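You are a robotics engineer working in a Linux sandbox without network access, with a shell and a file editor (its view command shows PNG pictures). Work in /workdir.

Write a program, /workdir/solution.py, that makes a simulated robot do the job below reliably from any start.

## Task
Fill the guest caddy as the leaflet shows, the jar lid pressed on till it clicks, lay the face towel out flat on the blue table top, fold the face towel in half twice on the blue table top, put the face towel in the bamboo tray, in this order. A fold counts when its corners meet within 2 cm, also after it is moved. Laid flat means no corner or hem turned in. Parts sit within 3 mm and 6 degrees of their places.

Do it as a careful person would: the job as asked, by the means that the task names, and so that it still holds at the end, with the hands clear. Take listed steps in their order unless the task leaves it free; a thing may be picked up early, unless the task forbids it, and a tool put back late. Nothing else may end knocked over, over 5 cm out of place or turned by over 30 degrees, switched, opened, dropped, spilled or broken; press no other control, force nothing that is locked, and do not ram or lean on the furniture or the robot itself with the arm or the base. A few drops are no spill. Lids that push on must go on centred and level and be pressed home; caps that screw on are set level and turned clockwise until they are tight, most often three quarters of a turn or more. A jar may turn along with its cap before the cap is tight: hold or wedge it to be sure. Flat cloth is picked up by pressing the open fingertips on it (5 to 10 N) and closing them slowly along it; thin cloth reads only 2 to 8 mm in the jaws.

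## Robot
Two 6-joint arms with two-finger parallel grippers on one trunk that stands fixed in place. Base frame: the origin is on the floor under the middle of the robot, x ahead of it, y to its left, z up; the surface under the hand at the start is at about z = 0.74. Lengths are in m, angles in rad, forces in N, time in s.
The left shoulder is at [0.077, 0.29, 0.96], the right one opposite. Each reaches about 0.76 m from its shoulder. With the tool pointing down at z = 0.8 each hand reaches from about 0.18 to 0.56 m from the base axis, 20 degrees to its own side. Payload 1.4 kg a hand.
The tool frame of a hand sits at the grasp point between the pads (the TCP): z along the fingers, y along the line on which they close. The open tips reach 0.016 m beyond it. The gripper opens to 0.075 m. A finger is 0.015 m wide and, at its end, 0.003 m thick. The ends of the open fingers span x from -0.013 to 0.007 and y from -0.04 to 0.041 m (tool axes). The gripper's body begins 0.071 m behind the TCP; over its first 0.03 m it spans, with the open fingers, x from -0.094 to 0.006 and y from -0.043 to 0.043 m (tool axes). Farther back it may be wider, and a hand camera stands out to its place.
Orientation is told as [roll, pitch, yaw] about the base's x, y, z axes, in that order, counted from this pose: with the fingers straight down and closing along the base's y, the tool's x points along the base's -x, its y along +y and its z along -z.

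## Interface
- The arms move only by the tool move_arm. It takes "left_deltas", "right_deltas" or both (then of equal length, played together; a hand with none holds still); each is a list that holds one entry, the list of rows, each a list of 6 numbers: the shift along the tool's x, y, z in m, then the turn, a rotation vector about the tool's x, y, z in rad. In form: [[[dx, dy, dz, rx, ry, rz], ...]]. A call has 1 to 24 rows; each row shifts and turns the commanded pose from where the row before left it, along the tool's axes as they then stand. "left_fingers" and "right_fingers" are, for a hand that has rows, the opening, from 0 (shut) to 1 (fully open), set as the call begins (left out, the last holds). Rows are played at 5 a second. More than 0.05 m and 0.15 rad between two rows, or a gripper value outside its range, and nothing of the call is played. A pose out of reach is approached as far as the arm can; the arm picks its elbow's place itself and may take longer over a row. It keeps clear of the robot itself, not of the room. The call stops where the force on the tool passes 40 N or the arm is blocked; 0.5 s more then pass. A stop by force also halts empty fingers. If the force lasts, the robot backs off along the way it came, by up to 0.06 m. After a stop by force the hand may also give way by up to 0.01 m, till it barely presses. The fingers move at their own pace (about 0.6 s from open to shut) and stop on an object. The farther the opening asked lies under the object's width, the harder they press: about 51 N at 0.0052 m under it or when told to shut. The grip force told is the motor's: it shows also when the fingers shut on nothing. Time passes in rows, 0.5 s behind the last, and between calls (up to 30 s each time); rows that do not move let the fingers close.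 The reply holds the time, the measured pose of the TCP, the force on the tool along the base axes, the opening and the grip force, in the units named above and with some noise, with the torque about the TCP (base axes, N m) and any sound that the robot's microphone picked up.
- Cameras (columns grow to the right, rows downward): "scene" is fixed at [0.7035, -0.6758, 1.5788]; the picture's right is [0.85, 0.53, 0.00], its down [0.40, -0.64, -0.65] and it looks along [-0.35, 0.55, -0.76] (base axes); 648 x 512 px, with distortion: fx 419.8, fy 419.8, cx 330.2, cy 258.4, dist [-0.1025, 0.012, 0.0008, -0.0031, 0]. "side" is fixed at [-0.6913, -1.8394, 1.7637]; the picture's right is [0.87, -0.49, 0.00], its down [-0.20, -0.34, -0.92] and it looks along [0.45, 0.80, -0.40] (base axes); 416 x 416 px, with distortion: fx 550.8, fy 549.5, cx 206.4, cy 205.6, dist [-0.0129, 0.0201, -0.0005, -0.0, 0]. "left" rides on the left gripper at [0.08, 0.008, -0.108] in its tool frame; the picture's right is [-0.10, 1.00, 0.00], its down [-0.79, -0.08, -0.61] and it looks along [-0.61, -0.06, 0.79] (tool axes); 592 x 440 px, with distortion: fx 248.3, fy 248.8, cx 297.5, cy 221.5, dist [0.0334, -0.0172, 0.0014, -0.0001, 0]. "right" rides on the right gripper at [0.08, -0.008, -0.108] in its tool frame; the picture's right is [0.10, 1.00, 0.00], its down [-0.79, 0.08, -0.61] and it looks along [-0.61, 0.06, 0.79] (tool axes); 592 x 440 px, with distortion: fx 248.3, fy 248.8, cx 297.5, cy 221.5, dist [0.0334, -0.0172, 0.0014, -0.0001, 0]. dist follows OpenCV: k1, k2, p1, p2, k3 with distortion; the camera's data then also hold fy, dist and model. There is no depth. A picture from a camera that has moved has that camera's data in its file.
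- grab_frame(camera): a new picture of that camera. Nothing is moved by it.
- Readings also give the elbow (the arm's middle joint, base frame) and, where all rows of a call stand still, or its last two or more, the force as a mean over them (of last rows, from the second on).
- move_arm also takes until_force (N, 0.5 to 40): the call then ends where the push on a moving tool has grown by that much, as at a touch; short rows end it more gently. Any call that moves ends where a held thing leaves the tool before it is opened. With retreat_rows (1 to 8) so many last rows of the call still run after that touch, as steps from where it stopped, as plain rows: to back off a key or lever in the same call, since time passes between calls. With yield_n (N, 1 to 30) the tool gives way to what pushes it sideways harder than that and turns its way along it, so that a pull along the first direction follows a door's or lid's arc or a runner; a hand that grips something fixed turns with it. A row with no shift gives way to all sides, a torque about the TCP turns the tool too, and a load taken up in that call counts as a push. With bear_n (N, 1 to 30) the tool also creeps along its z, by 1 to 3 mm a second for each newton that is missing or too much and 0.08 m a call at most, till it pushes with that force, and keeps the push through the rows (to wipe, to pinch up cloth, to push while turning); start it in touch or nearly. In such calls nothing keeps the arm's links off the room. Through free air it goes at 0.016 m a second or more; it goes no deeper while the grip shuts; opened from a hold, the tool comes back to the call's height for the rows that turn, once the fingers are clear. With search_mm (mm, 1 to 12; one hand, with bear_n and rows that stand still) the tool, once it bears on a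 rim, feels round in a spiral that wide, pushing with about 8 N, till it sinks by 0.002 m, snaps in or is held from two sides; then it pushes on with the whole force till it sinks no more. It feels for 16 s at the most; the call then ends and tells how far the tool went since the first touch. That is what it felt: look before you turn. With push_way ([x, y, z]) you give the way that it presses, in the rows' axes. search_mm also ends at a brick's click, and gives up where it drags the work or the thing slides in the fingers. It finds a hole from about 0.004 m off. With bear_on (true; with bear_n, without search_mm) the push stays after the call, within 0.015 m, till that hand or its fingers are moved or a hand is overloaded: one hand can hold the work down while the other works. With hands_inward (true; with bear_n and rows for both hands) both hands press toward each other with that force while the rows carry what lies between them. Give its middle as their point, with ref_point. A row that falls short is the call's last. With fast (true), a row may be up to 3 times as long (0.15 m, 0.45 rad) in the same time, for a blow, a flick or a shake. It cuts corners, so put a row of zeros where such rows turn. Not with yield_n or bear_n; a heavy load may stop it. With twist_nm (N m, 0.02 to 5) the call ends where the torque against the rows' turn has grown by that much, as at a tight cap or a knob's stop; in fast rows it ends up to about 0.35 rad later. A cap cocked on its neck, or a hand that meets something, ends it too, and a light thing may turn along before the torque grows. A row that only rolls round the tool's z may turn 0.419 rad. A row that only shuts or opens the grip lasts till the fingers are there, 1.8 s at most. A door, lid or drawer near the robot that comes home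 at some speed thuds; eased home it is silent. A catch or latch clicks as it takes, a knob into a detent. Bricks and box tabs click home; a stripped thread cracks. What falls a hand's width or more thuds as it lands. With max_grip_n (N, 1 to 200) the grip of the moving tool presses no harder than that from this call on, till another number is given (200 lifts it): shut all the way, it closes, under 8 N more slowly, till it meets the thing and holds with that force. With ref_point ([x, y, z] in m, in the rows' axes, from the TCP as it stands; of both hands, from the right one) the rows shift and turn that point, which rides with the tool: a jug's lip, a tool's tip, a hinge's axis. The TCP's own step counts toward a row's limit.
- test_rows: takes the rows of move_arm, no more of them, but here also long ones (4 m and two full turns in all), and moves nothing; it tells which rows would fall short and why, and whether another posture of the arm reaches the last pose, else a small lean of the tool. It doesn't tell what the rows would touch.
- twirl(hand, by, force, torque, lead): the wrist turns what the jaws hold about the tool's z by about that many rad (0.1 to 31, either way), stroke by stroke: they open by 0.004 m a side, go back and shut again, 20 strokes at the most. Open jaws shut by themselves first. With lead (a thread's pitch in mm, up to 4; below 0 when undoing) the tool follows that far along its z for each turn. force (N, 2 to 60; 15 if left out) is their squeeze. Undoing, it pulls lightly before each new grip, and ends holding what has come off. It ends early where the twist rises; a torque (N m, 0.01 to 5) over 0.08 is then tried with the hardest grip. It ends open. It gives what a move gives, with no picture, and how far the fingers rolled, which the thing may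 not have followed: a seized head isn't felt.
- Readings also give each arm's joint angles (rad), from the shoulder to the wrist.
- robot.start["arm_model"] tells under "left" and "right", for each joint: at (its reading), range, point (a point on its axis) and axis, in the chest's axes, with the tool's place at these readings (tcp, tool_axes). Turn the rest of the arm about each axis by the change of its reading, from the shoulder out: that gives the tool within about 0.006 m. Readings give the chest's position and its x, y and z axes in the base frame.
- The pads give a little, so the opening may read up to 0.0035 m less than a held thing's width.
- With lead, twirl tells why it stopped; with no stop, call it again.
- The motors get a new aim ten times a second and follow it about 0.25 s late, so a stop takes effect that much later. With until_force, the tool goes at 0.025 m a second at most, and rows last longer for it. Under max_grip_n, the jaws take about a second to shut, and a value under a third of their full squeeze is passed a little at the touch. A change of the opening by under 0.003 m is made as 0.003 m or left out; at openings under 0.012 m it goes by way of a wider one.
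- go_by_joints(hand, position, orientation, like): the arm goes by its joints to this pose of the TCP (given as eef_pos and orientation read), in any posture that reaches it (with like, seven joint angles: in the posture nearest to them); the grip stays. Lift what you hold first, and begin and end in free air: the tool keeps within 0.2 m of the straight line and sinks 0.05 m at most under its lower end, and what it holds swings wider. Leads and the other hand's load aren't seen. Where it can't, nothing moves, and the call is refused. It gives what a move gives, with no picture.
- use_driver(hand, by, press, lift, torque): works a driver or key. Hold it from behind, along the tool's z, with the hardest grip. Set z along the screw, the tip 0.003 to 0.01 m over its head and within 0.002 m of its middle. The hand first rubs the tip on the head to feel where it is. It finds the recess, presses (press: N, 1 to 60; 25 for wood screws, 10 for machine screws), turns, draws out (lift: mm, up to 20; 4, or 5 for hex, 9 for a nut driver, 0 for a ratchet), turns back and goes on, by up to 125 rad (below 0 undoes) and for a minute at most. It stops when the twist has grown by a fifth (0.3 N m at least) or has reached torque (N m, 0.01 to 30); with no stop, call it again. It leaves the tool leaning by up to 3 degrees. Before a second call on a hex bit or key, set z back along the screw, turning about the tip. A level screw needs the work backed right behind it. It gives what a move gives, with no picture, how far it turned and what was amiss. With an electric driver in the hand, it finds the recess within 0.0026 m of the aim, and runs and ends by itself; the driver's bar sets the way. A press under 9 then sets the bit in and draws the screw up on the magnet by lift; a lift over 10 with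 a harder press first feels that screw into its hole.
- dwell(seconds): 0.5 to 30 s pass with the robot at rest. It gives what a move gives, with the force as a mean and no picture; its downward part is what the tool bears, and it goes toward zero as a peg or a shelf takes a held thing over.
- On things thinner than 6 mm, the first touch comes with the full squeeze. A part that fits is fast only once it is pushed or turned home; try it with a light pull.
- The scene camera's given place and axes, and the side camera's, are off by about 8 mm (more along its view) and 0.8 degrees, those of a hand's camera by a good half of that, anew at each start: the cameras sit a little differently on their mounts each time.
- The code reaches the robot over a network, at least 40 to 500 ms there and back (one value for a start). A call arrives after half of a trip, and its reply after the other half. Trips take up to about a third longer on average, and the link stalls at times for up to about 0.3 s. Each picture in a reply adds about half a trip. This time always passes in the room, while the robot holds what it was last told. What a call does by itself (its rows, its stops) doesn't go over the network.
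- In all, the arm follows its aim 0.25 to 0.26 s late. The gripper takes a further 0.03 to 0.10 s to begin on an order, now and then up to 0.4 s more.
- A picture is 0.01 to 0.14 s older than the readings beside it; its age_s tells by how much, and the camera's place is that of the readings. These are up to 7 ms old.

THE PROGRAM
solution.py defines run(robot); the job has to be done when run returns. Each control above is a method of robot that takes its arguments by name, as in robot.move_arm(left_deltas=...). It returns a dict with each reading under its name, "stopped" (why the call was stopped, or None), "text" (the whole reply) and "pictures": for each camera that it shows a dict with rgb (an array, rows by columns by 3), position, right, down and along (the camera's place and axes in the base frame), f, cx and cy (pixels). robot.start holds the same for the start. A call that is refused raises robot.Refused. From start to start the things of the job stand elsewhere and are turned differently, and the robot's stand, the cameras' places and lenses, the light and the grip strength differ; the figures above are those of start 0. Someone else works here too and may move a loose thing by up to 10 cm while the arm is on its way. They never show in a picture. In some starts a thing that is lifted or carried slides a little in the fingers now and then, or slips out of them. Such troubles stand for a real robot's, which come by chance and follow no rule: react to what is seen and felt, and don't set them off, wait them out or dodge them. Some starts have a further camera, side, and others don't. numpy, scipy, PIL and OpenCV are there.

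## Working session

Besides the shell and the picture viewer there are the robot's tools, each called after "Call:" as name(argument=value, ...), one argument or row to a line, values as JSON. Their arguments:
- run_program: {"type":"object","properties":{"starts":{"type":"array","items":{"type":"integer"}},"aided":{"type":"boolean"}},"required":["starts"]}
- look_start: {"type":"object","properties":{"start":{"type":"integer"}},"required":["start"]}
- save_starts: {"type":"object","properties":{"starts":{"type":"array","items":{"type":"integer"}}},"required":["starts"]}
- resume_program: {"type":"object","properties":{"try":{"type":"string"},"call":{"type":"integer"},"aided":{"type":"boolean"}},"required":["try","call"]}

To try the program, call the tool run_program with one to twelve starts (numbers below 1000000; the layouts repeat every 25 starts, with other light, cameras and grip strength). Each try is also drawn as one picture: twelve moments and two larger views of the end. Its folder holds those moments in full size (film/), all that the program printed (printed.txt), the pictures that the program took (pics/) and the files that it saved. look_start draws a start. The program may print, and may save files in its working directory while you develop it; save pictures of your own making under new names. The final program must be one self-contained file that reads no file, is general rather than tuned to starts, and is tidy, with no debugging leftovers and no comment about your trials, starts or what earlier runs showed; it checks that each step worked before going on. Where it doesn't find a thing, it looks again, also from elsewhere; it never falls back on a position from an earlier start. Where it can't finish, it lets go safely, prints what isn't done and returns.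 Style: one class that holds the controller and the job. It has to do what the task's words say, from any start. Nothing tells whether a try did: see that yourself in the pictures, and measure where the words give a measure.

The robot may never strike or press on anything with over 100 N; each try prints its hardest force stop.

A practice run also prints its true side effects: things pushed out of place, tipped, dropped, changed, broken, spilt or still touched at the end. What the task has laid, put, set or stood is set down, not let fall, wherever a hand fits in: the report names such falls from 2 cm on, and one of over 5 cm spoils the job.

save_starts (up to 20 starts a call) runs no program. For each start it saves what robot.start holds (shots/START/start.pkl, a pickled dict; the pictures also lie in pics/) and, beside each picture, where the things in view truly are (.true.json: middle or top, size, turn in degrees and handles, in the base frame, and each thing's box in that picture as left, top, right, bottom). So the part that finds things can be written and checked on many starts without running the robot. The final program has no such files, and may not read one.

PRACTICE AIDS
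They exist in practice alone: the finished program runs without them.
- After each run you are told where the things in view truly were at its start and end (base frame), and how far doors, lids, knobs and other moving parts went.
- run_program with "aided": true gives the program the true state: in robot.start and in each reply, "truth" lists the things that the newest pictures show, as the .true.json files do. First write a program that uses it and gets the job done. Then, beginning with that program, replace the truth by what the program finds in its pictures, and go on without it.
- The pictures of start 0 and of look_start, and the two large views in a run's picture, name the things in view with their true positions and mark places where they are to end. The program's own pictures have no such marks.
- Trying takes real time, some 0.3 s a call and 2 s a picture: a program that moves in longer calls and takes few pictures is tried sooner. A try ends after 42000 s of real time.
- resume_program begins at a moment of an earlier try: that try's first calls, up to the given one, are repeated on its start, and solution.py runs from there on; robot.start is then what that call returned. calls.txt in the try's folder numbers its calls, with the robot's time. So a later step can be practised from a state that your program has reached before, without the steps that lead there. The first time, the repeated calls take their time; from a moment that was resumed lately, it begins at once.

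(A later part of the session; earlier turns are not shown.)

Call:
run_program(
  starts=[1,26,51,76,6,31,56,81,15,40,65,90],
  aided=true,
)

```text
start 1: the program ran to its end; ended at 284 s after 166 calls; force stops 0; side effects: none; picture: runs/048_start1/film.png
truly, at the start (base frame, m): tooth mug middle [0.414, 0.314, 0.782], turned -97.0 degrees; balm jar middle [0.301, 0.327, 0.767], turned -106.0 degrees; soap dish middle [0.385, 0.088, 0.753], turned -152.0 degrees; lotion bottle middle [0.445, 0.168, 0.784], turned -90.0 degrees; guest soap middle [0.39, 0.394, 0.751], turned -112.0 degrees; jar lid middle [0.341, 0.194, 0.747], turned -49.0 degrees; face towel middle [0.511, -0.2, 0.762], its own corners [[0.58, -0.107, 0.743], [0.553, -0.245, 0.743], [0.546, -0.296, 0.744], [0.394, -0.121, 0.749]], 31% lying open; blue table top top [0.63, -0.12, 0.74], turned -90.0 degrees; bamboo tray top [0.455, -0.47, 0.745], turned -90.0 degrees; guest caddy middle [0.53, 0.19, 0.751], turned -90.0 degrees; bamboo tray middle [0.455, -0.47, 0.751], turned -90.0 degrees
truly, at the end (base frame, m): tooth mug middle [0.414, 0.314, 0.782], turned -97.0 degrees; balm jar middle [0.301, 0.327, 0.767], turned -106.0 degrees; soap dish middle [0.385, 0.088, 0.753], turned -152.0 degrees; lotion bottle middle [0.445, 0.168, 0.784], turned -90.0 degrees; guest soap middle [0.39, 0.394, 0.751], turned -112.0 degrees; jar lid middle [0.341, 0.194, 0.747], turned -49.0 degrees; face towel middle [0.454, -0.081, 0.748], its own corners [[0.592, 0.052, 0.753], [0.552, -0.236, 0.743], [0.498, -0.141, 0.748], [0.31, -0.004, 0.746]], 68% lying open; blue table top top [0.63, -0.12, 0.74], turned -90.0 degrees; bamboo tray top [0.455, -0.47, 0.745],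 turned -90.0 degrees; guest caddy middle [0.53, 0.19, 0.751], turned -90.0 degrees; leaflet middle [0.778, 0.103, 0.873], turned -85.0 degrees

start 26: the program ran to its end; ended at 170 s after 100 calls; force stops 0; side effects: none; picture: runs/048_start26/film.png
truly, at the start (base frame, m): tooth mug middle [0.414, 0.314, 0.782], turned -97.0 degrees; balm jar middle [0.301, 0.327, 0.767], turned -106.0 degrees; soap dish middle [0.385, 0.088, 0.753], turned -152.0 degrees; lotion bottle middle [0.445, 0.168, 0.784], turned -90.0 degrees; guest soap middle [0.39, 0.394, 0.751], turned -112.0 degrees; jar lid middle [0.341, 0.194, 0.747], turned -49.0 degrees; face towel middle [0.511, -0.2, 0.762], its own corners [[0.58, -0.107, 0.743], [0.553, -0.245, 0.743], [0.546, -0.296, 0.744], [0.394, -0.121, 0.749]], 31% lying open; blue table top top [0.63, -0.12, 0.74], turned -90.0 degrees; bamboo tray top [0.455, -0.47, 0.745], turned -90.0 degrees; guest caddy middle [0.53, 0.19, 0.751], turned -90.0 degrees; bamboo tray middle [0.455, -0.47, 0.751], turned -90.0 degrees
truly, at the end (base frame, m): tooth mug middle [0.414, 0.314, 0.782], turned -97.0 degrees; balm jar middle [0.301, 0.327, 0.767], turned -106.0 degrees; soap dish middle [0.385, 0.088, 0.753], turned -152.0 degrees; lotion bottle middle [0.445, 0.168, 0.784], turned -90.0 degrees; guest soap middle [0.39, 0.394, 0.751], turned -112.0 degrees; jar lid middle [0.341, 0.194, 0.747], turned -49.0 degrees; face towel middle [0.451, -0.14, 0.743], its own corners [[0.592, 0.01, 0.743], [0.598, -0.288, 0.743], [0.304, -0.278, 0.743], [0.303, 0.001, 0.747]], 98% lying open; blue table top top [0.63, -0.12, 0.74], turned -90.0 degrees; bamboo tray top [0.455, -0.47, 0.745], turned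 -90.0 degrees; bamboo tray middle [0.455, -0.47, 0.751], turned -90.0 degrees; guest caddy middle [0.53, 0.19, 0.751], turned -90.0 degrees

start 51: the program ran to its end; ended at 367 s after 189 calls; force stops 0; side effects: none; picture: runs/048_start51/film.png
truly, at the start (base frame, m): tooth mug middle [0.414, 0.314, 0.782], turned -97.0 degrees; balm jar middle [0.301, 0.327, 0.767], turned -106.0 degrees; soap dish middle [0.385, 0.088, 0.753], turned -152.0 degrees; lotion bottle middle [0.445, 0.168, 0.784], turned -90.0 degrees; guest soap middle [0.39, 0.394, 0.751], turned -112.0 degrees; jar lid middle [0.341, 0.194, 0.747], turned -49.0 degrees; face towel middle [0.511, -0.2, 0.762], its own corners [[0.58, -0.107, 0.743], [0.553, -0.245, 0.743], [0.546, -0.296, 0.744], [0.394, -0.121, 0.749]], 31% lying open; blue table top top [0.63, -0.12, 0.74], turned -90.0 degrees; bamboo tray top [0.455, -0.47, 0.745], turned -90.0 degrees; guest caddy middle [0.53, 0.19, 0.751], turned -90.0 degrees; bamboo tray middle [0.455, -0.47, 0.751], turned -90.0 degrees
truly, at the end (base frame, m): tooth mug middle [0.414, 0.314, 0.782], turned -97.0 degrees; balm jar middle [0.301, 0.327, 0.767], turned -106.0 degrees; soap dish middle [0.385, 0.088, 0.753], turned -152.0 degrees; lotion bottle middle [0.445, 0.168, 0.784], turned -90.0 degrees; guest soap middle [0.39, 0.394, 0.751], turned -112.0 degrees; jar lid middle [0.341, 0.194, 0.747], turned -49.0 degrees; face towel middle [0.477, -0.431, 0.764], its own corners [[0.379, -0.514, 0.748], [0.541, -0.438, 0.748], [0.517, -0.48, 0.748], [0.602, -0.409, 0.743]], 34% lying open; blue table top top [0.63, -0.12, 0.74], turned -90.0 degrees; bamboo tray top [0.455, -0.47, 0.745], turned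 -90.0 degrees; bamboo tray middle [0.455, -0.47, 0.751], turned -90.0 degrees; guest caddy middle [0.53, 0.19, 0.751], turned -90.0 degrees

start 76: the program ran to its end; ended at 266 s after 148 calls; force stops 0; side effects: none; picture: runs/048_start76/film.png
truly, at the start (base frame, m): tooth mug middle [0.414, 0.314, 0.782], turned -97.0 degrees; balm jar middle [0.301, 0.327, 0.767], turned -106.0 degrees; soap dish middle [0.385, 0.088, 0.753], turned -152.0 degrees; lotion bottle middle [0.445, 0.168, 0.784], turned -90.0 degrees; guest soap middle [0.39, 0.394, 0.751], turned -112.0 degrees; jar lid middle [0.341, 0.194, 0.747], turned -49.0 degrees; face towel middle [0.511, -0.2, 0.762], its own corners [[0.58, -0.107, 0.743], [0.553, -0.245, 0.743], [0.546, -0.296, 0.744], [0.394, -0.121, 0.749]], 31% lying open; blue table top top [0.63, -0.12, 0.74], turned -90.0 degrees; bamboo tray top [0.455, -0.47, 0.745], turned -90.0 degrees; guest caddy middle [0.53, 0.19, 0.751], turned -90.0 degrees; bamboo tray middle [0.455, -0.47, 0.751], turned -90.0 degrees
truly, at the end (base frame, m): tooth mug middle [0.414, 0.314, 0.782], turned -97.0 degrees; balm jar middle [0.301, 0.327, 0.767], turned -106.0 degrees; soap dish middle [0.385, 0.088, 0.753], turned -152.0 degrees; lotion bottle middle [0.445, 0.168, 0.784], turned -90.0 degrees; guest soap middle [0.39, 0.394, 0.751], turned -112.0 degrees; jar lid middle [0.341, 0.194, 0.747], turned -49.0 degrees; face towel middle [0.461, -0.476, 0.76], its own corners [[0.384, -0.539, 0.758], [0.383, -0.535, 0.752], [0.388, -0.527, 0.748], [0.396, -0.537, 0.767]], 26% lying open; blue table top top [0.63, -0.12, 0.74], turned -90.0 degrees; bamboo tray top [0.455, -0.47, 0.745], turned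 -90.0 degrees; bamboo tray middle [0.455, -0.47, 0.751], turned -90.0 degrees; guest caddy middle [0.53, 0.19, 0.751], turned -90.0 degrees

start 6: the program ran to its end; ended at 289 s after 148 calls; force stops 0; side effects: none; picture: runs/048_start6/film.png
truly, at the start (base frame, m): tooth mug middle [0.426, 0.554, 0.782], turned 162.0 degrees; balm jar middle [0.328, 0.45, 0.767], turned 18.0 degrees; soap dish middle [0.294, 0.345, 0.753], turned 9.0 degrees; lotion bottle middle [0.255, 0.212, 0.784], turned -48.0 degrees; guest soap middle [0.258, 0.562, 0.751], turned 3.0 degrees; jar lid middle [0.385, 0.342, 0.747], turned -173.0 degrees; face towel middle [0.525, -0.006, 0.761], its own corners [[0.555, 0.11, 0.743], [0.57, -0.038, 0.743], [0.578, -0.097, 0.748], [0.406, 0.057, 0.749]], 33% lying open; blue table top top [0.58, 0.03, 0.74], turned -90.0 degrees; bamboo tray top [0.405, -0.32, 0.745], turned -90.0 degrees; bamboo tray middle [0.405, -0.32, 0.751], turned -90.0 degrees; guest caddy middle [0.48, 0.34, 0.751], turned -90.0 degrees
truly, at the end (base frame, m): tooth mug middle [0.426, 0.554, 0.782], turned 162.0 degrees; balm jar middle [0.328, 0.45, 0.767], turned 18.0 degrees; soap dish middle [0.294, 0.345, 0.753], turned 9.0 degrees; lotion bottle middle [0.255, 0.212, 0.784], turned -48.0 degrees; guest soap middle [0.258, 0.562, 0.751], turned 3.0 degrees; jar lid middle [0.385, 0.342, 0.747], turned -173.0 degrees; face towel middle [0.408, -0.325, 0.76], its own corners [[0.333, -0.394, 0.76], [0.334, -0.383, 0.751], [0.339, -0.378, 0.748], [0.347, -0.389, 0.766]], 26% lying open; blue table top top [0.58, 0.03, 0.74], turned -90.0 degrees; bamboo tray top [0.405, -0.32, 0.745], turned -90.0 degrees; bamboo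 tray middle [0.405, -0.32, 0.751], turned -90.0 degrees; guest caddy middle [0.48, 0.34, 0.751], turned -90.0 degrees; leaflet middle [0.671, 0.308, 0.873], turned -93.0 degrees

start 31: the program ran to its end; ended at 283 s after 161 calls; force stops 0; side effects: none; picture: runs/048_start31/film.png
truly, at the start (base frame, m): tooth mug middle [0.426, 0.554, 0.782], turned 162.0 degrees; balm jar middle [0.328, 0.45, 0.767], turned 18.0 degrees; soap dish middle [0.294, 0.345, 0.753], turned 9.0 degrees; lotion bottle middle [0.255, 0.212, 0.784], turned -48.0 degrees; guest soap middle [0.258, 0.562, 0.751], turned 3.0 degrees; jar lid middle [0.385, 0.342, 0.747], turned -173.0 degrees; face towel middle [0.525, -0.006, 0.761], its own corners [[0.555, 0.11, 0.743], [0.57, -0.038, 0.743], [0.578, -0.097, 0.748], [0.406, 0.057, 0.749]], 33% lying open; blue table top top [0.58, 0.03, 0.74], turned -90.0 degrees; bamboo tray top [0.405, -0.32, 0.745], turned -90.0 degrees; guest caddy middle [0.48, 0.34, 0.751], turned -90.0 degrees; bamboo tray middle [0.405, -0.32, 0.751], turned -90.0 degrees; leaflet middle [0.671, 0.308, 0.873], turned -93.0 degrees
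truly, at the end (base frame, m): tooth mug middle [0.426, 0.554, 0.782], turned 162.0 degrees; balm jar middle [0.328, 0.45, 0.767], turned 18.0 degrees; soap dish middle [0.294, 0.345, 0.753], turned 9.0 degrees; lotion bottle middle [0.255, 0.212, 0.784], turned -48.0 degrees; guest soap middle [0.258, 0.562, 0.751], turned 3.0 degrees; jar lid middle [0.385, 0.342, 0.747], turned -173.0 degrees; face towel middle [0.404, -0.317, 0.759], its own corners [[0.332, -0.387, 0.755], [0.334, -0.382, 0.748], [0.34, -0.37, 0.748], [0.345, -0.388, 0.762]], 26% lying open; blue table top top [0.58, 0.03, 0.74], turned -90.0 degrees; bamboo tray top [0.405, -0.32, 0.745], turned -90.0 degrees; bamboo tray middle [0.405, -0.32, 0.751], turned -90.0 degrees; guest caddy middle [0.48, 0.34, 0.751], turned -90.0 degrees; leaflet middle [0.671, 0.308, 0.873], turned -93.0 degrees

start 56: the program ran to its end; ended at 365 s after 200 calls; force stops 0; side effects: none; picture: runs/048_start56/film.png
truly, at the start (base frame, m): tooth mug middle [0.426, 0.553, 0.782], turned 162.0 degrees; balm jar middle [0.328, 0.45, 0.767], turned 18.0 degrees; soap dish middle [0.294, 0.345, 0.753], turned 9.0 degrees; lotion bottle middle [0.255, 0.212, 0.784], turned -48.0 degrees; guest soap middle [0.259, 0.562, 0.751], turned 3.0 degrees; jar lid middle [0.385, 0.342, 0.747], turned -173.0 degrees; face towel middle [0.525, -0.006, 0.761], its own corners [[0.555, 0.11, 0.743], [0.57, -0.038, 0.743], [0.578, -0.097, 0.748], [0.406, 0.057, 0.749]], 33% lying open; bamboo tray top [0.405, -0.32, 0.745], turned -90.0 degrees; guest caddy middle [0.48, 0.34, 0.751], turned -90.0 degrees; leaflet middle [0.671, 0.307, 0.873], turned -93.0 degrees; bamboo tray middle [0.405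, -0.32, 0.751], turned -90.0 degrees
truly, at the end (base frame, m): tooth mug middle [0.426, 0.553, 0.782], turned 162.0 degrees; balm jar middle [0.328, 0.45, 0.767], turned 18.0 degrees; soap dish middle [0.294, 0.345, 0.753], turned 9.0 degrees; lotion bottle middle [0.255, 0.212, 0.784], turned -48.0 degrees; guest soap middle [0.259, 0.562, 0.751], turned 3.0 degrees; jar lid middle [0.385, 0.342, 0.747], turned -173.0 degrees; face towel middle [0.335, -0.016, 0.746], its own corners [[0.336, 0.09, 0.743], [0.409, 0.162, 0.743], [0.497, -0.122, 0.748], [0.266, -0.191, 0.743]], 75% lying open; blue table top top [0.58, 0.03, 0.74], turned -90.0 degrees; bamboo tray top [0.405, -0.32, 0.745], turned -90.0 degrees; bamboo tray middle [0.405, -0.32, 0.751], turned -90.0 degrees; guest caddy middle [0.48, 0.34, 0.751], turned -90.0 degrees

start 81: the program ran to its end; ended at 305 s after 165 calls; force stops 0; side effects: none; picture: runs/048_start81/film.png
truly, at the start (base frame, m): tooth mug middle [0.426, 0.553, 0.782], turned 162.0 degrees; balm jar middle [0.328, 0.45, 0.767], turned 18.0 degrees; soap dish middle [0.294, 0.345, 0.753], turned 9.0 degrees; lotion bottle middle [0.255, 0.212, 0.784], turned -48.0 degrees; guest soap middle [0.259, 0.562, 0.751], turned 3.0 degrees; jar lid middle [0.385, 0.342, 0.747], turned -173.0 degrees; face towel middle [0.525, -0.006, 0.761], its own corners [[0.555, 0.11, 0.743], [0.57, -0.038, 0.743], [0.578, -0.097, 0.748], [0.406, 0.057, 0.749]], 33% lying open; blue table top top [0.58, 0.03, 0.74], turned -90.0 degrees; bamboo tray top [0.405, -0.32, 0.745], turned -90.0 degrees; guest caddy middle [0.48, 0.34, 0.751], turned -90.0 degrees; leaflet middle [0.671, 0.307, 0.873], turned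 -93.0 degrees; bamboo tray middle [0.405, -0.32, 0.751], turned -90.0 degrees
truly, at the end (base frame, m): tooth mug middle [0.426, 0.553, 0.782], turned 162.0 degrees; balm jar middle [0.328, 0.45, 0.767], turned 18.0 degrees; soap dish middle [0.294, 0.345, 0.753], turned 9.0 degrees; lotion bottle middle [0.255, 0.212, 0.784], turned -48.0 degrees; guest soap middle [0.259, 0.562, 0.751], turned 3.0 degrees; jar lid middle [0.385, 0.342, 0.747], turned -173.0 degrees; face towel middle [0.407, -0.318, 0.76], its own corners [[0.33, -0.383, 0.757], [0.331, -0.379, 0.749], [0.336, -0.37, 0.748], [0.347, -0.388, 0.768]], 25% lying open; blue table top top [0.58, 0.03, 0.74], turned -90.0 degrees; bamboo tray top [0.405, -0.32, 0.745], turned -90.0 degrees; bamboo tray middle [0.405, -0.32, 0.751], turned -90.0 degrees; guest caddy middle [0.48, 0.34, 0.751], turned -90.0 degrees; leaflet middle [0.671, 0.307, 0.873], turned -93.0 degrees

start 15: the program ran to its end; ended at 315 s after 139 calls; force stops 0; side effects: none; picture: runs/048_start15/film.png
truly, at the start (base frame, m): tooth mug middle [0.229, 0.432, 0.782], turned -3.0 degrees; balm jar middle [0.325, 0.409, 0.767], turned -77.0 degrees; soap dish middle [0.297, 0.264, 0.753], turned -113.0 degrees; lotion bottle middle [0.22, 0.306, 0.784], turned -90.0 degrees; guest soap middle [0.224, 0.524, 0.751], turned -160.0 degrees; jar lid middle [0.39, 0.57, 0.747], turned -75.0 degrees; face towel middle [0.419, 0.001, 0.76], its own corners [[0.451, 0.113, 0.743], [0.476, -0.032, 0.743], [0.484, -0.084, 0.749], [0.282, 0.04, 0.748]], 35% lying open; blue table top top [0.53, 0.03, 0.74], turned -90.0 degrees; bamboo tray top [0.355, -0.32, 0.745], turned -90.0 degrees; guest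 caddy middle [0.43, 0.34, 0.751], turned -90.0 degrees; bamboo tray middle [0.355, -0.32, 0.751], turned -90.0 degrees; leaflet middle [0.688, 0.348, 0.873], turned -107.0 degrees
truly, at the end (base frame, m): tooth mug middle [0.229, 0.432, 0.782], turned -3.0 degrees; balm jar middle [0.325, 0.409, 0.767], turned -77.0 degrees; soap dish middle [0.297, 0.264, 0.753], turned -113.0 degrees; lotion bottle middle [0.22, 0.306, 0.784], turned -90.0 degrees; guest soap middle [0.224, 0.524, 0.751], turned -160.0 degrees; jar lid middle [0.39, 0.57, 0.747], turned -75.0 degrees; face towel middle [0.362, 0.012, 0.747], its own corners [[0.244, -0.133, 0.747], [0.534, -0.093, 0.757], [0.415, 0.064, 0.743], [0.239, 0.129, 0.745]], 81% lying open; blue table top top [0.53, 0.03, 0.74], turned -90.0 degrees; bamboo tray top [0.355, -0.32, 0.745], turned -90.0 degrees; bamboo tray middle [0.355, -0.32, 0.751], turned -90.0 degrees; guest caddy middle [0.43, 0.34, 0.751], turned -90.0 degrees

start 40: the program ran to its end; ended at 398 s after 228 calls; force stops 0; side effects: none; picture: runs/048_start40/film.png
truly, at the start (base frame, m): tooth mug middle [0.229, 0.432, 0.782], turned -3.0 degrees; balm jar middle [0.325, 0.409, 0.767], turned -77.0 degrees; soap dish middle [0.297, 0.264, 0.753], turned -113.0 degrees; lotion bottle middle [0.22, 0.306, 0.784], turned -90.0 degrees; guest soap middle [0.224, 0.524, 0.751], turned -160.0 degrees; jar lid middle [0.39, 0.57, 0.747], turned -75.0 degrees; face towel middle [0.419, 0.001, 0.76], its own corners [[0.451, 0.113, 0.743], [0.476, -0.032, 0.743], [0.484, -0.084, 0.749], [0.282, 0.04, 0.748]], 35% lying open; blue table top top [0.53, 0.03, 0.74], turned -90.0 degrees; bamboo tray top [0.355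, -0.32, 0.745], turned -90.0 degrees; guest caddy middle [0.43, 0.34, 0.751], turned -90.0 degrees; bamboo tray middle [0.355, -0.32, 0.751], turned -90.0 degrees; leaflet middle [0.688, 0.348, 0.873], turned -107.0 degrees
truly, at the end (base frame, m): tooth mug middle [0.229, 0.432, 0.782], turned -3.0 degrees; balm jar middle [0.325, 0.409, 0.767], turned -77.0 degrees; soap dish middle [0.297, 0.264, 0.753], turned -113.0 degrees; lotion bottle middle [0.22, 0.306, 0.784], turned -90.0 degrees; guest soap middle [0.224, 0.524, 0.751], turned -160.0 degrees; jar lid middle [0.39, 0.57, 0.747], turned -75.0 degrees; face towel middle [0.411, -0.283, 0.759], its own corners [[0.555, -0.189, 0.743], [0.418, -0.437, 0.765], [0.428, -0.416, 0.748], [0.434, -0.16, 0.743]], 48% lying open; blue table top top [0.53, 0.03, 0.74], turned -90.0 degrees; bamboo tray top [0.355, -0.32, 0.745], turned -90.0 degrees; bamboo tray middle [0.355, -0.32, 0.751], turned -90.0 degrees; guest caddy middle [0.43, 0.34, 0.751], turned -90.0 degrees; leaflet middle [0.688, 0.348, 0.873], turned -107.0 degrees

start 65: the program ran to its end; ended at 215 s after 129 calls; force stops 0; side effects: none; picture: runs/048_start65/film.png
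truly, at the start (base frame, m): tooth mug middle [0.229, 0.432, 0.782], turned -3.0 degrees; balm jar middle [0.325, 0.409, 0.767], turned -77.0 degrees; soap dish middle [0.297, 0.264, 0.753], turned -113.0 degrees; lotion bottle middle [0.22, 0.306, 0.784], turned -90.0 degrees; guest soap middle [0.224, 0.524, 0.751], turned -160.0 degrees; jar lid middle [0.39, 0.57, 0.747], turned -75.0 degrees; face towel middle [0.419, 0.001, 0.76], its own corners [[0.451, 0.113, 0.743], [0.476, -0.032, 0.743], [0.484, -0.084, 0.749], [0.282, 0.04, 0.748]], 35% lying open; blue table top top [0.53, 0.03, 0.74], turned -90.0 degrees; bamboo tray top [0.355, -0.32, 0.745], turned -90.0 degrees; guest caddy middle [0.43, 0.34, 0.751], turned -90.0 degrees; bamboo tray middle [0.355, -0.32, 0.751], turned -90.0 degrees
truly, at the end (base frame, m): tooth mug middle [0.229, 0.432, 0.782], turned -3.0 degrees; balm jar middle [0.325, 0.409, 0.767], turned -77.0 degrees; soap dish middle [0.297, 0.264, 0.753], turned -113.0 degrees; lotion bottle middle [0.22, 0.306, 0.784], turned -90.0 degrees; guest soap middle [0.224, 0.524, 0.751], turned -160.0 degrees; jar lid middle [0.39, 0.57, 0.747], turned -75.0 degrees; face towel middle [0.374, -0.034, 0.743], its own corners [[0.531, 0.106, 0.743], [0.509, -0.19, 0.743], [0.218, -0.168, 0.751], [0.236, 0.117, 0.743]], 100% lying open; blue table top top [0.53, 0.03, 0.74], turned -90.0 degrees; bamboo tray top [0.355, -0.32, 0.745], turned -90.0 degrees; bamboo tray middle [0.355, -0.32, 0.751], turned -90.0 degrees; guest caddy middle [0.43, 0.34, 0.751], turned -90.0 degrees

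start 90: the program ran to its end; ended at 160 s after 78 calls; force stops 0; side effects: gs towel is still touched; picture: runs/048_start90/film.png
truly, at the start (base frame, m): tooth mug middle [0.229, 0.433, 0.782], turned -3.0 degrees; balm jar middle [0.325, 0.409, 0.767], turned -77.0 degrees; soap dish middle [0.297, 0.264, 0.753], turned -113.0 degrees; lotion bottle middle [0.22, 0.306, 0.784], turned -90.0 degrees; guest soap middle [0.224, 0.524, 0.751], turned -160.0 degrees; jar lid middle [0.389, 0.57, 0.747], turned -75.0 degrees; face towel middle [0.419, 0.001, 0.76], its own corners [[0.451, 0.113, 0.743], [0.476, -0.032, 0.743], [0.484, -0.084, 0.749], [0.282, 0.04, 0.748]], 35% lying open; blue table top top [0.53, 0.03, 0.74], turned -90.0 degrees; bamboo tray top [0.355, -0.32, 0.745], turned -90.0 degrees; guest caddy middle [0.43, 0.34, 0.751], turned -90.0 degrees; leaflet middle [0.688, 0.349, 0.873], turned -107.0 degrees; bamboo tray middle [0.355, -0.32, 0.751], turned -90.0 degrees
truly, at the end (base frame, m): tooth mug middle [0.229, 0.433, 0.782], turned -3.0 degrees; balm jar middle [0.325, 0.409, 0.767], turned -77.0 degrees; soap dish middle [0.297, 0.264, 0.753], turned -113.0 degrees; lotion bottle middle [0.22, 0.306, 0.784], turned -90.0 degrees; guest soap middle [0.224, 0.524, 0.751], turned -160.0 degrees; jar lid middle [0.389, 0.57, 0.747], turned -75.0 degrees; face towel middle [0.517, 0.053, 0.79], its own corners [[0.56, 0.176, 0.796], [0.587, -0.056, 0.743], [0.486, -0.072, 0.747], [0.517, 0.163, 0.779]], 26% lying open; blue table top top [0.53, 0.03, 0.74], turned -90.0 degrees; bamboo tray top [0.355, -0.32, 0.745], turned -90.0 degrees; guest caddy middle [0.43, 0.34, 0.751], turned -90.0 degrees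; leaflet middle [0.688, 0.349, 0.873], turned -107.0 degrees; bamboo tray middle [0.355, -0.32, 0.751], turned -90.0 degrees; glazed planter middle [0.785, -0.44, 0.825], turned -90.0 degrees
24 (right hand): the held thing left the tool; the commanded pose is now the measured one
```

```bash
cd /workdir; dev/seq.sh 048 | cut -c1-330; python dev/lays.py 048 | cut -c1-200
```

```text
1: ! lay@24(0.31) down@27(0.31) lay@58(0.99) ! lay@71(0.56) down@75(0.68) ! lay@118(0.67) down@121(0.68) ! lay@163(0.68) down@166(0.68) 
15: ! lay@24(0.35) down@27(0.35) lay@62(0.94) lay@81(0.77) lay@109(0.85) lay@139(0.81) 
26: ! lay@23(0.31) down@26(0.31) ! lay@38(0.31) down@41(0.31) ! lay@53(0.31) down@56(0.31) ! lay@68(0.31) down@71(0.31) lay@100(0.98) 
31: lay@45(0.95) lay@65(1.0) f1@113(6,14,14,6) f2@134(w14) tray@156(w19) END(w19) 
40: ! lay@24(0.35) down@27(0.35) ! lay@71(0.34) down@74(0.36) lay@101(1.0) lay@121(0.98) f1@172(13,10,10,13) f2@193(w213) tray@220(w283) END(w283) 
51: ! lay@24(0.31) down@27(0.31) lay@56(0.99) lay@87(1.0) f1@133(30,16,16,30) f2@154(w225) tray@181(w246) END(w246) 
56: ! lay@31(0.49) down@35(0.66) ! lay@80(0.68) down@83(0.68) lay@136(0.66) lay@170(0.68) lay@200(0.75) 
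6: lay@35(1.0) lay@54(1.0) f1@98(9,8,8,9) f2@119(w20) tray@140(w17) END(w17) 
65: lay@48(0.98) lay@68(0.99) lay@89(0.97) lay@108(1.0) lay@129(1.0) 
76: ! lay@23(0.31) down@26(0.31) lay@56(1.0) f1@98(7,9,9,7) f2@119(w24) tray@140(w13) END(w13) 
81: ! lay@31(0.35) down@35(0.71) lay@62(1.0) f1@118(8,12,12,8) f2@138(w19) tray@160(w21) END(w21) 
90: ! lay@23(0.35) down@26(0.35) lay@52(0.99) ! f1@78(46,102,102,46) 
1 58 E -1.6,-0.8 top [[628,316],[641,292]] low [[19,11],[38,-38]] [23,38] end [[296,2],[294,-18]] 0.99
15 62 E -1.6,-0.8 top [[569,299],[564,314]] low [[6,-1],[2,-32]] [44,66] end [[295,-10],[275,-37]] 0.94
15 81 D -1.6, 0.8 top [[595,303],[564,296]] low [[41,-80],[33,50]] [60,139] end [[288,-48],[192,41]] 0.77
15 109 E -1.6,-1.6 top [[570,301],[581,312]] low [[-44,12],[-11,-10]] [83,61] end [[226,2],[290,-44]] 0.85
15 139 D -1.6,-0.8 top [[582,302],[589,314]] low [[-69,-35],[-1,13]] [96,48] end [[176,-65],[290,40]] 0.81
26 100 E -1.6,-0.8 top [[622,307],[640,311]] low [[37,12],[17,-37]] [52,58] end [[289,9],[294,-10]] 0.98
31 45 E -1.6,-0.8 top [[579,289],[545,316]] low [[0,4],[16,-24]] [38,61] end [[296,-9],[283,-42]] 0.95
31 65 D -1.6,-0.8 top [[599,305],[596,314]] low [[-23,9],[-5,-39]] [38,53] end [[293,10],[293,-1]] 1.0
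40 101 E -1.6,-0.8 top [[565,303],[563,300]] low [[10,10],[-19,-29]] [37,59] end [[294,25],[293,7]] 1.0
40 121 D -1.6, 0.8 top [[593,302],[570,301]] low [[24,-19],[40,-33]] [44,96] end [[294,7],[291,-10]] 0.98
51 56 E -1.6,-0.8 top [[634,300],[643,302]] low [[20,13],[1,-20]] [53,50] end [[291,21],[295,1]] 0.99
51 87 D -1.6,-0.8 top [[657,298],[670,318]] low [[-10,27],[5,-7]] [58,42] end [[293,7],[289,-6]] 1.0
56 136 D  0.8, 0.8 top [[623,230],[602,282]] low [[6,17],[43,-10]] [126,167] end [[109,32],[190,-8]] 0.66
56 170 E -1.6, 0.8 top [[605,230],[588,292]] low [[22,31],[34,45]] [162,109] end [[94,15],[229,66]] 0.68
56 200 D -1.6,-1.6 top [[624,217],[619,301]] low [[-8,57],[40,64]] [164,91] end [[73,72],[231,69]] 0.75
6 35 D -1.6,-0.8 top [[602,297],[614,307]] low [[-20,50],[-51,13]] [40,18] end [[297,7],[281,-4]] 1.0
6 54 E -1.6, 1.6 top [[584,294],[575,297]] low [[4,-4],[13,-11]] [27,59] end [[291,10],[297,3]] 1.0
65 48 D -1.6,-0.8 top [[588,297],[594,300]] low [[11,-8],[6,-32]] [25,56] end [[296,18],[275,-5]] 0.98
65 68 E  0.8, 1.6 top [[576,295],[571,300]] low [[59,34],[6,3]] [55,42] end [[295,3],[266,-8]] 0.99
65 89 D -1.6, 0.8 top [[589,301],[587,286]] low [[17,-11],[30,-25]] [40,70] end [[291,-10],[266,-26]] 0.97
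65 108 E -1.6, 1.6 top [[576,297],[573,301]] low [[14,11],[11,-21]] [34,46] end [[292,23],[284,-14]] 1.0
65 129 D  0.8, 1.6 top [[597,306],[564,295]] low [[37,30],[33,6]] [64,57] end [[295,-11],[291,-22]] 1.0
76 56 D -1.6,-1.6 top [[652,309],[672,314]] low [[23,4],[2,-16]] [20,36] end [[298,3],[292,-6]] 1.0
81 62 D -1.6, 1.6 top [[607,283],[605,311]] low [[-3,-1],[-13,-22]] [21,41] end [[288,21],[295,14]] 1.0
90 52 D -1.6,-0.8 top [[592,300],[574,315]] low [[0,19],[5,-15]] [25,37] end [[296,-4],[290,-22]] 0.99
```

```bash
cd /workdir; cat dev/folds.py; cat dev/lays.py; cat dev/seq.sh
```

```text
"folds.py RUN [starts]: offsets (ahead,left) between the corners through the folds"
import re,glob,ast,sys,numpy as np
def I(v): return ','.join('%d'%x for x in np.round(v))
for d in sorted(glob.glob('/workdir/runs/%s_start*'%sys.argv[1])):
    s=d.split('start')[1]; o=None; out=[]
    if sys.argv[2:] and s not in sys.argv[2:]: continue
    for l in open(d+'/log.txt'):
        if 'VARIANT' in l and '{}' not in l: out.append(l.split('VARIANT ')[1].strip().replace(' ','').replace("'",''))
        m=re.match(r'\[(\d+) \d+\] (\S+) (\[\[.*?\]\]) open (\S+) .*wide (\d+) \[(.*?)\] (.*)',l)
        if 'STEP f1' in l:
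            k=np.argsort(np.arctan2(*(c-c.mean(0))[:,1::-1].T)); o=np.roll(k,-np.argmin(c[k,:2]@[1,-1])); f=c[o]; w=f[2:].sum(0)-f[:2].sum(0); w=w[:2]/np.linalg.norm(w[:2]); R=np.array([w,[-w[1],w[0]]])
            out.append('\n  flat sides '+I(np.linalg.norm((np.roll(f,-1,0)-f)[:,:2],axis=1))+' skew %d'%((f[1]+f[2]-f[0]-f[3])[:2]@w/2))
        if 'TROUBLE' in l and ' in ' not in l and o is not None: out.append('!'+l.split('TROUBLE ')[1][:40].strip())
        if not m: continue
        c=np.array(ast.literal_eval(m[3]),float); jaws=m[6].replace(' ','')
        if o is None: continue
        a=c[o]   # A left, A right, B right, B left
        if m[2].startswith('f1.p'):
            t=np.array(ast.literal_eval(m[7])); out.append('pinch %s %s moved %s j%s'%(I(R@(t[0]-(f[0]+f[3])/2)[:2]),I(R@(t[-1]-(f[1]+f[2])/2)[:2]),I((a-f)[:,:2]@w),jaws) if len(t) else '')
        if m[2]=='f1.end':
            u=(a[0]+a[3]-a[1]-a[2])[:2]; u/=np.linalg.norm(u); R=np.array([[u[1],-u[0]],u]); h=a
            out.append('| F1@%s L %s R %s len %d,%d'%(m[1],I(R@(a[3]-a[0])[:2]),I(R@(a[2]-a[1])[:2]),np.linalg.norm(a[0]-a[1]),np.linalg.norm(a[3]-a[2])))
        if m[2].startswith('f2.s'): out.append('\n    scoop %s j%s'%(I(R@(a[3]-a[0])[:2]),jaws.split(',')[1]))
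        if m[2]=='f2.end': out.append('F2@%s free A moved %s; Bf %s Bh %s Ah %s w%s'%(m[1],I(R@(a[1]-h[1])[:2]),*(I(R@(a[i]-a[1])[:2]) for i in (2,3,0)),m[5]))
        if m[2].startswith('tray.s'): out.append('| scoop j%s'%jaws.split(',')[1])
        if m[2]=='tray.end': out.append('T@%s Bf %s Bh %s Ah %s w%s'%(m[1],*(I(np.array([[0,-1],[1,0]])@(a[i]-a[1])[:2]) for i in (2,3,0)),m[5]))
        if m[2]=='lay.end': o=None
    if any('flat' in x for x in out): print(s,*out)
import re,glob,ast,sys,numpy as np
for d in sorted(glob.glob('/workdir/runs/%s_start*'%sys.argv[1])):
    s=d.split('start')[1]; v=''
    for l in open(d+'/log.txt'):
        if 'PATH' in l: v=l.split('PATH ')[-1].strip()
        if ' LAY ' in l: pl=ast.literal_eval(l.split('LAY ')[1]); yaws='%4.1f,%4.1f'%(pl['left'][2][0],pl['right'][2][0]); h=None; k=0
        m=re.match(r'\[(\d+) \d+\] (lay\.\S+) (\[\[.*?\]\]) open (\S+)',l)
        if m:
            c=np.array(ast.literal_eval(m[3]))
            if m[2].startswith('lay.c') and h is None:
                o=np.argsort(c[:,2]); lo=sorted(o[:2],key=lambda i:-c[i,1]); hi=sorted(o[2:],key=lambda i:-c[i,1]); h=c
            if m[2]=='lay.end' and h is not None:
                print(s,m[1],v,yaws,'top',*[str(x).replace(' ','') for x in ((h[hi]-[0,0,740])[:,::2].tolist(),'low',(h[lo]-h[hi])[:,:2].tolist(),(h[lo,2]-740).tolist(),'end',(c[lo]-c[hi])[:,:2].tolist())],m[4])
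#!/bin/bash
# seq.sh RUN: one line per start with the steps and how open the towel lay after each
for d in /workdir/runs/${1}_start*; do echo -n "${d##*start}: "; grep -E '^\[[0-9]+ [0-9]+\] ([a-z0-9]+\.end|END|TROUBLE [a-z0-9]+ )' $d/log.txt | grep -v 'TROUBLE in' | sed -E 's/^\[([0-9]+) [0-9]+\] (f2|tray)\.end .*wide ([0-9]+).*/\2@\1(w\3)/; s/^\[([0-9]+) [0-9]+\] f1\.end .*near \[([0-9, ]+)\].*/f1@\1(\2)/; s/^\[([0-9]+) [0-9]+\] ([a-z0-9]+)\.end .*open ([0-9.]+) .*/\2@\1(\3)/; s/^\[[0-9 ]+\] TROUBLE.*/!/; s/^\[[0-9 ]+\] END.*wide ([0-9]+).*/END(w\1)/; s/, /,/g' | tr '\n' ' '; echo; done
```

```bash
cd /workdir; for s in 1 15 26 40 51 56 76 81 90; do echo "== $s"; grep -E "TROUBLE|LAY|near " runs/048_start$s/log.txt | grep -v "open " | head -7 | cut -c1-220; done
```

```text
== 1
[20 32] LAY {'left': ([403, -143], [-1.75, 0.45], [-1.59, 0.0]), 'right': ([544, -317], [0.06, 0.15], [-1.56, 0.0])}
[23 39] TROUBLE lay the towel is not where it was seen
[35 60] LAY {'left': ([404, -136], [-1.75, 0.45], [-1.59, 0.0]), 'right': ([549, -296], [0.93, 0.15], [-0.78, 0.0])}
[59 102] LAY {'left': ([317, -16], [-1.59, 0.0], [-1.59, 0.0]), 'right': ([310, -275], [-0.82, 0.0], [-0.78, 0.0])}
[70 120] TROUBLE lay stopped in row 10 (right hand): the held thing left the tool; the commanded pose is now the measured one
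[84 147] LAY {'left': ([575, 28], [-0.85, 0.45], [0.78, 0.0]), 'right': ([335, -30], [-0.14, 0.0], [0.79, 0.0])}
[117 206] TROUBLE lay missed the towel
== 15
[23 42] LAY {'left': ([300, 31], [-1.35, 0.0], [-1.59, 0.0]), 'right': ([478, -73], [1.09, 0.15], [-0.78, 0.0])}
[23 42] TROUBLE in travel no clear way for the left and right hand
[23 42] TROUBLE lay no clear way for the left and right hand
[34 64] LAY {'left': ([299, 31], [-1.35, 0.0], [-1.59, 0.0]), 'right': ([478, -75], [1.13, 0.15], [-0.78, 0.0])}
[63 117] LAY {'left': ([247, 123], [-1.62, 0.0], [-1.59, 0.0]), 'right': ([243, -120], [0.7, -0.2], [0.79, 0.0])}
[92 191] LAY {'left': ([244, 103], [-1.53, 0.0], [-1.59, 0.0]), 'right': ([501, 56], [1.31, 0.6], [-1.56, -0.2])}
[123 267] LAY {'left': ([273, 125], [-1.6, 0.0], [-1.59, 0.0]), 'right': ([205, -105], [-1.08, -0.4], [-0.78, 0.0])}
== 26
[19 29] LAY {'left': ([405, -145], [-1.76, 0.45], [-1.59, 0.0]), 'right': ([544, -318], [0.01, 0.15], [-1.56, 0.0])}
[22 35] TROUBLE lay the towel is not where it was seen
[34 55] LAY {'left': ([406, -144], [-1.75, 0.45], [-1.59, 0.0]), 'right': ([546, -317], [0.06, 0.15], [-1.56, 0.0])}
[37 61] TROUBLE lay the towel is not where it was seen
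[49 81] LAY {'left': ([406, -144], [-1.75, 0.45], [-1.59, 0.0]), 'right': ([546, -317], [0.05, 0.15], [-1.56, 0.0])}
[52 87] TROUBLE lay the towel is not where it was seen
[64 107] LAY {'left': ([406, -145], [-1.75, 0.45], [-1.59, 0.0]), 'right': ([546, -318], [0.06, 0.15], [-1.56, 0.0])}
== 40
[23 37] LAY {'left': ([299, 30], [-1.33, 0.0], [-1.59, 0.0]), 'right': ([477, -74], [1.08, 0.15], [-0.78, 0.0])}
[23 37] TROUBLE in travel no clear way for the left and right hand
[23 37] TROUBLE lay no clear way for the left and right hand
[37 67] LAY {'left': ([299, 33], [-1.38, 0.0], [-1.59, 0.0]), 'right': ([464, -72], [1.13, 0.15], [-0.78, 0.0])}
[70 117] TROUBLE lay missed the towel
[83 137] LAY {'left': ([286, 33], [-1.14, 0.0], [-1.59, 0.0]), 'right': ([482, -88], [1.21, 0.15], [-0.78, 0.0])}
[102 176] LAY {'left': ([237, 114], [-1.51, 0.0], [-1.59, 0.0]), 'right': ([255, -138], [0.83, 0.0], [0.79, 0.0])}
== 51
[20 34] LAY {'left': ([405, -146], [-1.77, 0.45], [-1.59, 0.0]), 'right': ([546, -322], [0.05, 0.15], [-1.56, 0.0])}
[23 41] TROUBLE lay the towel is not where it was seen
[35 64] LAY {'left': ([405, -138], [-1.76, 0.45], [-1.59, 0.0]), 'right': ([550, -298], [0.97, 0.15], [-0.78, 0.0])}
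[57 106] LAY {'left': ([307, -18], [-1.53, 0.0], [-1.59, 0.0]), 'right': ([311, -276], [-0.77, 0.0], [-0.78, 0.0])}
[100 195] near left [293, 0] [-7, -4]
[100 195] near left [593, 7] [1, 1]
[101 195] near right [294, -289] [-4, -1]
== 56
[19 31] LAY {'left': ([416, 40], [-1.58, 0.0], [-1.59, 0.0]), 'right': ([564, -86], [0.92, 0.45], [-0.78, 0.0])}
[30 53] TROUBLE lay stopped in row 10 (right hand): the held thing left the tool; the commanded pose is now the measured one
[43 75] LAY {'left': ([535, 122], [-1.0, 0.3], [0.78, -0.2]), 'right': ([264, 77], [-0.38, -0.2], [0.79, -0.2])}
[79 131] TROUBLE lay missed the towel
[92 150] LAY {'left': ([519, 140], [-0.29, 0.15], [0.78, -0.2]), 'right': ([265, 78], [-0.45, 0.0], [0.79, -0.2])}
[150 261] LAY {'left': ([248, 78], [-1.52, 0.0], [-1.59, 0.0]), 'right': ([265, -175], [0.24, -0.2], [0.79, -0.2])}
[184 332] LAY {'left': ([260, 109], [-1.67, 0.0], [-1.59, 0.0]), 'right': ([249, -168], [-1.45, 0.0], [-1.56, -0.2])}
== 76
[19 31] LAY {'left': ([404, -146], [-1.77, 0.45], [-1.59, 0.0]), 'right': ([545, -320], [0.06, 0.15], [-1.56, 0.0])}
[22 36] TROUBLE lay the towel is not where it was seen
[34 57] LAY {'left': ([405, -138], [-1.75, 0.45], [-1.59, 0.0]), 'right': ([546, -296], [0.15, 0.15], [-1.56, 0.0])}
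[67 123] near left [295, -7] [-14, -5]
[67 123] near left [606, -7] [3, -1]
[68 123] near right [296, -299] [-4, 6]
[68 123] near right [598, -303] [1, -2]
== 81
[19 33] LAY {'left': ([415, 38], [-1.6, 0.0], [-1.59, 0.0]), 'right': ([567, -87], [1.11, 0.45], [-0.78, 0.0])}
[30 55] TROUBLE lay stopped in row 3 (right hand): the held thing left the tool; the commanded pose is now the measured one
[43 78] LAY {'left': ([269, 91], [-1.21, 0.0], [-1.59, 0.0]), 'right': ([415, -133], [2.39, 0.0], [1.59, 0.0])}
[76 151] near left [233, 110] [-7, -5]
[76 151] near left [529, 132] [2, -2]
[77 151] near right [249, -181] [-4, 0]
[77 151] near right [552, -162] [-1, -1]
== 90
[22 39] LAY {'left': ([298, 27], [-1.36, 0.0], [-1.59, 0.0]), 'right': ([475, -76], [1.06, 0.15], [-0.78, 0.0])}
[22 39] TROUBLE in travel no clear way for the left and right hand
[22 39] TROUBLE lay no clear way for the left and right hand
[36 68] LAY {'left': ([297, 28], [-1.35, 0.0], [-1.59, 0.0]), 'right': ([474, -77], [1.08, 0.15], [-0.78, -0.2])}
[65 137] near left [232, 139] [-7, -4]
[65 137] near left [534, 129] [1, 3]
[66 137] near right [213, -144] [-16, 3]
```

```bash
cd /workdir; cat src/35_cloth.py
```

```text
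# ---------------------------------------------------------------------------- cloth

TOWEL = 0.295           # length of a hem
CLOTH = TABLE + 0.004   # level of a single layer
LAYER = 0.006           # how much each layer adds where the cloth lies loosely
PINCH = 0.042           # opening of the fingers as they come down on cloth
INSET = 0.017           # how far inside a corner they come down
BITE = 0.017            # how much cloth the inner finger draws in as they shut across an edge
DRAG = 0.06             # how far the towel is dragged as it is laid, which unrolls its far hem
# Turns of a hand from the way that leads into a corner, each with its cost.  The surest grip
# shuts across the hem that is lifted; across the other edge the towel hangs askew.
TWISTS = {-0.8: 0.0, 2.35: 0.2, 1.57: 0.6, 0.0: 0.8, np.pi: 0.8, -1.57: 1.0, 0.8: 1.2, -2.35: 1.3}
# After no, one and two folds: the towel's sides, by how much they may be too short and too long,
# and how far its outline may stray from them.
FOLDED = [((TOWEL, TOWEL), 0.012, 0.03, 0.012), ((TOWEL, 0.147), 0.015, 0.02, 0.016),
          ((0.15, 0.15), 0.02, 0.025, 0.02)]
PLAN = np.moveaxis(np.mgrid[0.08:0.9:0.001, -0.7:0.5:0.001], 0, -1)


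def plan_map(views, images, z):
    """The views' images laid on the level z and blended, and where any view shows that level."""
    coarse = np.dstack([PLAN[2::5, 2::5], np.full_like(PLAN[2::5, 2::5, 0], z)])
    total, weight = np.zeros((2,) + PLAN.shape[:2], np.float32)
    for view, image in zip(views, images):
        pixels, far = (cv2.resize(values.astype(np.float32), PLAN.shape[1::-1])
                       for values in (project(view, coarse), norm(coarse - view.place)))
        shown = 1 - cv2.dilate(view.own, np.ones((7, 7), np.uint8)).astype(np.float32)
        shown[:2] = shown[-2:] = shown[:, :2] = shown[:, -2:] = 0.0
        trust = sample(shown, pixels) / far ** 8
        total += trust * sample(image.astype(np.float32), pixels)
        weight += trust
    return total / np.maximum(weight, 1e-6), weight > 0


def straight_edge(before, after):
    """The ends of the longest straight line at which one map gives way to the other along x."""
    change = cv2.blur(np.roll(before, 5, 0) * np.roll(after, -5, 0), (3, 5))[:, ::4]
    points = PLAN[:, ::4][(change > 0.4) & (change == maximum_filter1d(change, 15, 0))]
    best = points[:0]
    for yaw in np.arange(-0.6, 0.6, 0.01):
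        across = points @ yawed(yaw)[:2, 0]
        counts, limits = np.histogram(across, np.arange(-0.3, 1.2, 0.004))
        mine = points[np.abs(across - limits[np.argmax(counts[1:] + counts[:-1]) + 1]) < 0.005]
        best = max(best, mine, key=len)
    if len(best) < 25:
        return None
    middle, way = line_through(best[np.argsort(best[:, 1])])
    return middle + np.percentile((best - middle) @ way, [2, 98])[:, None] * way


def cloth_outline(views, z=CLOTH):
    """The towel's outline on the table, anticlockwise and a point a millimetre, or None.

    It holds what all views agree on, which leaves out cloth that only stands in the line of
    sight.  seen tells for each point whether the views show what lies beyond it.
    """
    share, known = np.ones(PLAN.shape[:2], np.float32), np.zeros(PLAN.shape[:2], bool)
    for view in views:
        near = cv2.dilate(colour_mask(view, ["towel"]), np.ones((5, 5), np.uint8)) > 0.5
        yellow, shown = plan_map([view], [np.clip(-view.blue / 0.9, 0, 1) * near], z)
        share, known = np.where(shown, np.minimum(share, yellow), share), known | shown
    mask = cv2.GaussianBlur(share * known, (0, 0), 1.0) > 0.5
    mask = cv2.morphologyEx(mask.astype(np.uint8), cv2.MORPH_OPEN, np.ones((3, 3), np.uint8))
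    contours = cv2.findContours(mask, cv2.RETR_EXTERNAL, cv2.CHAIN_APPROX_NONE)[0]
    contour = max(contours, key=cv2.contourArea, default=None)
    if contour is None or cv2.contourArea(contour) < 1500:
        return None
    points = PLAN[0, 0] + 0.001 * gaussian_filter1d(contour[:, 0, ::-1].astype(float), 1.5, axis=0,
                                                    mode="wrap")
    area = cv2.contourArea(points.astype(np.float32), oriented=True)
    points = resampled(points if area > 0 else points[::-1], 0.001)[0]
    known = cv2.erode(known.astype(np.uint8), np.ones((9, 9), np.uint8))
    i, j = np.round((points - PLAN[0, 0]) / 0.001).astype(int).T
    return Record(points=points, seen=known[i, j] > 0, area=abs(area), middle=points.mean(0))


def line_through(points):
    """A point on the line that fits the points best, and its way from the first to the last."""
    middle = points.mean(0)
    way = np.linalg.svd(points - middle, full_matrices=False)[2][0]
    return middle, way * np.sign(way @ (points[-1] - points[0]))


def crossing(line, other):
    (p, way), (q, other_way) = line, other
    normal = turned_left(other_way)
    return p + way * ((q - p) @ normal) / (way @ normal)


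def bends(cloth, arm=18):
    """How far the outline turns to the left at each point, judged over arm millimetres."""
    ahead = np.roll(cloth.points, -arm, 0) - cloth.points
    behind = cloth.points - np.roll(cloth.points, arm, 0)
    return np.arctan2((turned_left(behind) * ahead).sum(1), (behind * ahead).sum(1))


def cloth_corners(cloth):
    """The outline's sharp corners in their order, each with the way that leads into the cloth
    and a doubt that it is a true corner which lies flat and alone."""
    turn, wide, corners = bends(cloth), bends(cloth, 45), []
    for i in np.flatnonzero((turn > 0.7) & (turn == maximum_filter1d(turn, 31, mode="wrap"))):
        around = np.arange(i - 30, i + 31) % len(turn)
        if cloth.seen[around[18:-18]].all():
            points = cloth.points[around]
            inward = unit(unit(points[0] - points[30]) + unit(points[-1] - points[30]))
            doubt = 2 * max(0.0, 1.2 - turn[i], turn[i] - 2.0) + 2 * max(0.0, 1.3 - wide[i])
            corners.append(Record(index=i, xy=points[30], inward=inward, doubt=doubt))
    return corners


def hems(cloth):
    """Pairs of corners that may be the ends of a hem, in the outline's order, the likeliest first."""
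    corners, turn, found = cloth_corners(cloth), bends(cloth), []
    for a, b in permutations(corners, 2):
        between = np.arange(a.index, a.index + (b.index - a.index) % len(turn)) % len(turn)
        inner, short = turn[between[20:-20]], TOWEL - 0.001 * len(between)
        if abs(short) < 0.07:
            doubt = (a.doubt + b.doubt + abs(short) / 0.025
                     + 2 * max(0.0, inner.max() - 0.6) + 3 * max(0.0, -inner.min() - 0.3))
            found.append(Record(ends=(a, b), doubt=doubt))
    return sorted(found, key=lambda hem: hem.doubt)


def near_corner(view, corner):
    """A sharp corner of a single layer, as a near view shows it."""
    cloth = cloth_outline([view])
    if cloth is not None:
        other = min(cloth_corners(cloth), key=lambda c: norm(c.xy - corner.xy), default=None)
        if other and norm(other.xy - corner.xy) < 0.035:
            return other.xy
        if norm(cloth.points - corner.xy).min() < 0.012:
            return corner.xy
    raise Trouble("the towel is not where it was seen")


def square_corner(view, corner, z=CLOTH):
    """Where the outermost edges of all layers would meet at a corner, as a near view shows it."""
    cloth, xy = cloth_outline([view], z), corner.xy
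    sides = unit(corner.inward + np.outer([1.0, -1.0], turned_left(corner.inward)))
    for window in (0.08, 0.06, 0.05):
        local = np.empty((0, 2)) if cloth is None else (cloth.points[cloth.seen] - xy) @ sides.T
        local = local[(np.abs(local) < window).all(1)]
        if len(local) < 50:
            raise Trouble("the towel is not where it was seen")
        xy = xy + np.percentile(local, 8, axis=0) @ sides
    return xy


def quadrangle(cloth):
    """The four straight sides that fit the outline: their corners in order, and for each corner
    how far the cloth stays away from it; misfit is how far the outline strays from the sides."""
    points = cloth.points
    corners = cv2.boxPoints(cv2.minAreaRect((points * 1000).astype(np.float32))) / 1000.0
    corners = corners[np.argsort([heading(corner - cloth.middle) for corner in corners])]
    for _ in range(3):
        ways = np.roll(corners, -1, 0) - corners
        along = ((points[:, None] - corners) * ways).sum(-1) / norm(ways) ** 2
        off = np.abs(((points[:, None] - corners) * turned_left(unit(ways))).sum(-1))
        sides = []
        for i in range(4):
            mine = (off.argmin(1) == i) & (np.abs(along[:, i] - 0.5) < 0.42) & cloth.seen
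            if mine.sum() < 30:
                return None
            sides.append(line_through(points[mine]))
        corners = np.array([crossing(sides[i - 1], sides[i]) for i in range(4)])
    corners = np.roll(corners, -np.argmin(corners @ [1.0, -1.0]), 0)
    return Record(corners=corners, sides=norm(np.roll(corners, -1, 0) - corners),
                  missing=norm(points[:, None] - corners).min(0),
                  misfit=off.min(1)[cloth.seen].max())


def corners_of(points):
    """The corners of a rectangle, each with the way that halves its angle."""
    inward = unit(unit(np.roll(points, 1, 0) - points) + unit(np.roll(points, -1, 0) - points))
    return [Record(xy=xy, inward=way) for xy, way in zip(points, inward)]


def neat_corners(cloth, folds, slack=0.0):
    """The corners, from near left by way of near right, of a towel that lies flat or is neatly
    folded so many times; else None."""
    shape, (sides, short, long, stray) = quadrangle(cloth), FOLDED[folds]
    if (shape is None or cloth.seen.mean() < 0.9 or shape.misfit > stray + slack
            or shape.missing.max() > 1.2 * stray + slack):
        return None
    extra = shape.sides - np.tile(sides, 2)
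    return shape.corners if -short - slack < extra.min() and extra.max() < long + slack else None


def swung(first, last, shares):
    """The two ends of a hem on their way from one place to another, at shares of that way."""
    (a, b), (c, d), shares = np.array(first)[:, :2], np.array(last)[:, :2], np.array(shares)
    angles = heading(b - a) + shares * wrap(heading(d - c) - heading(b - a))
    lengths = norm(b - a) + shares * (norm(d - c) - norm(b - a))
    half = (lengths / 2 * np.array([np.cos(angles), np.sin(angles)])).T
    middles = (a + b + np.outer(shares, c + d - a - b)) / 2
    return middles - half, middles + half
```

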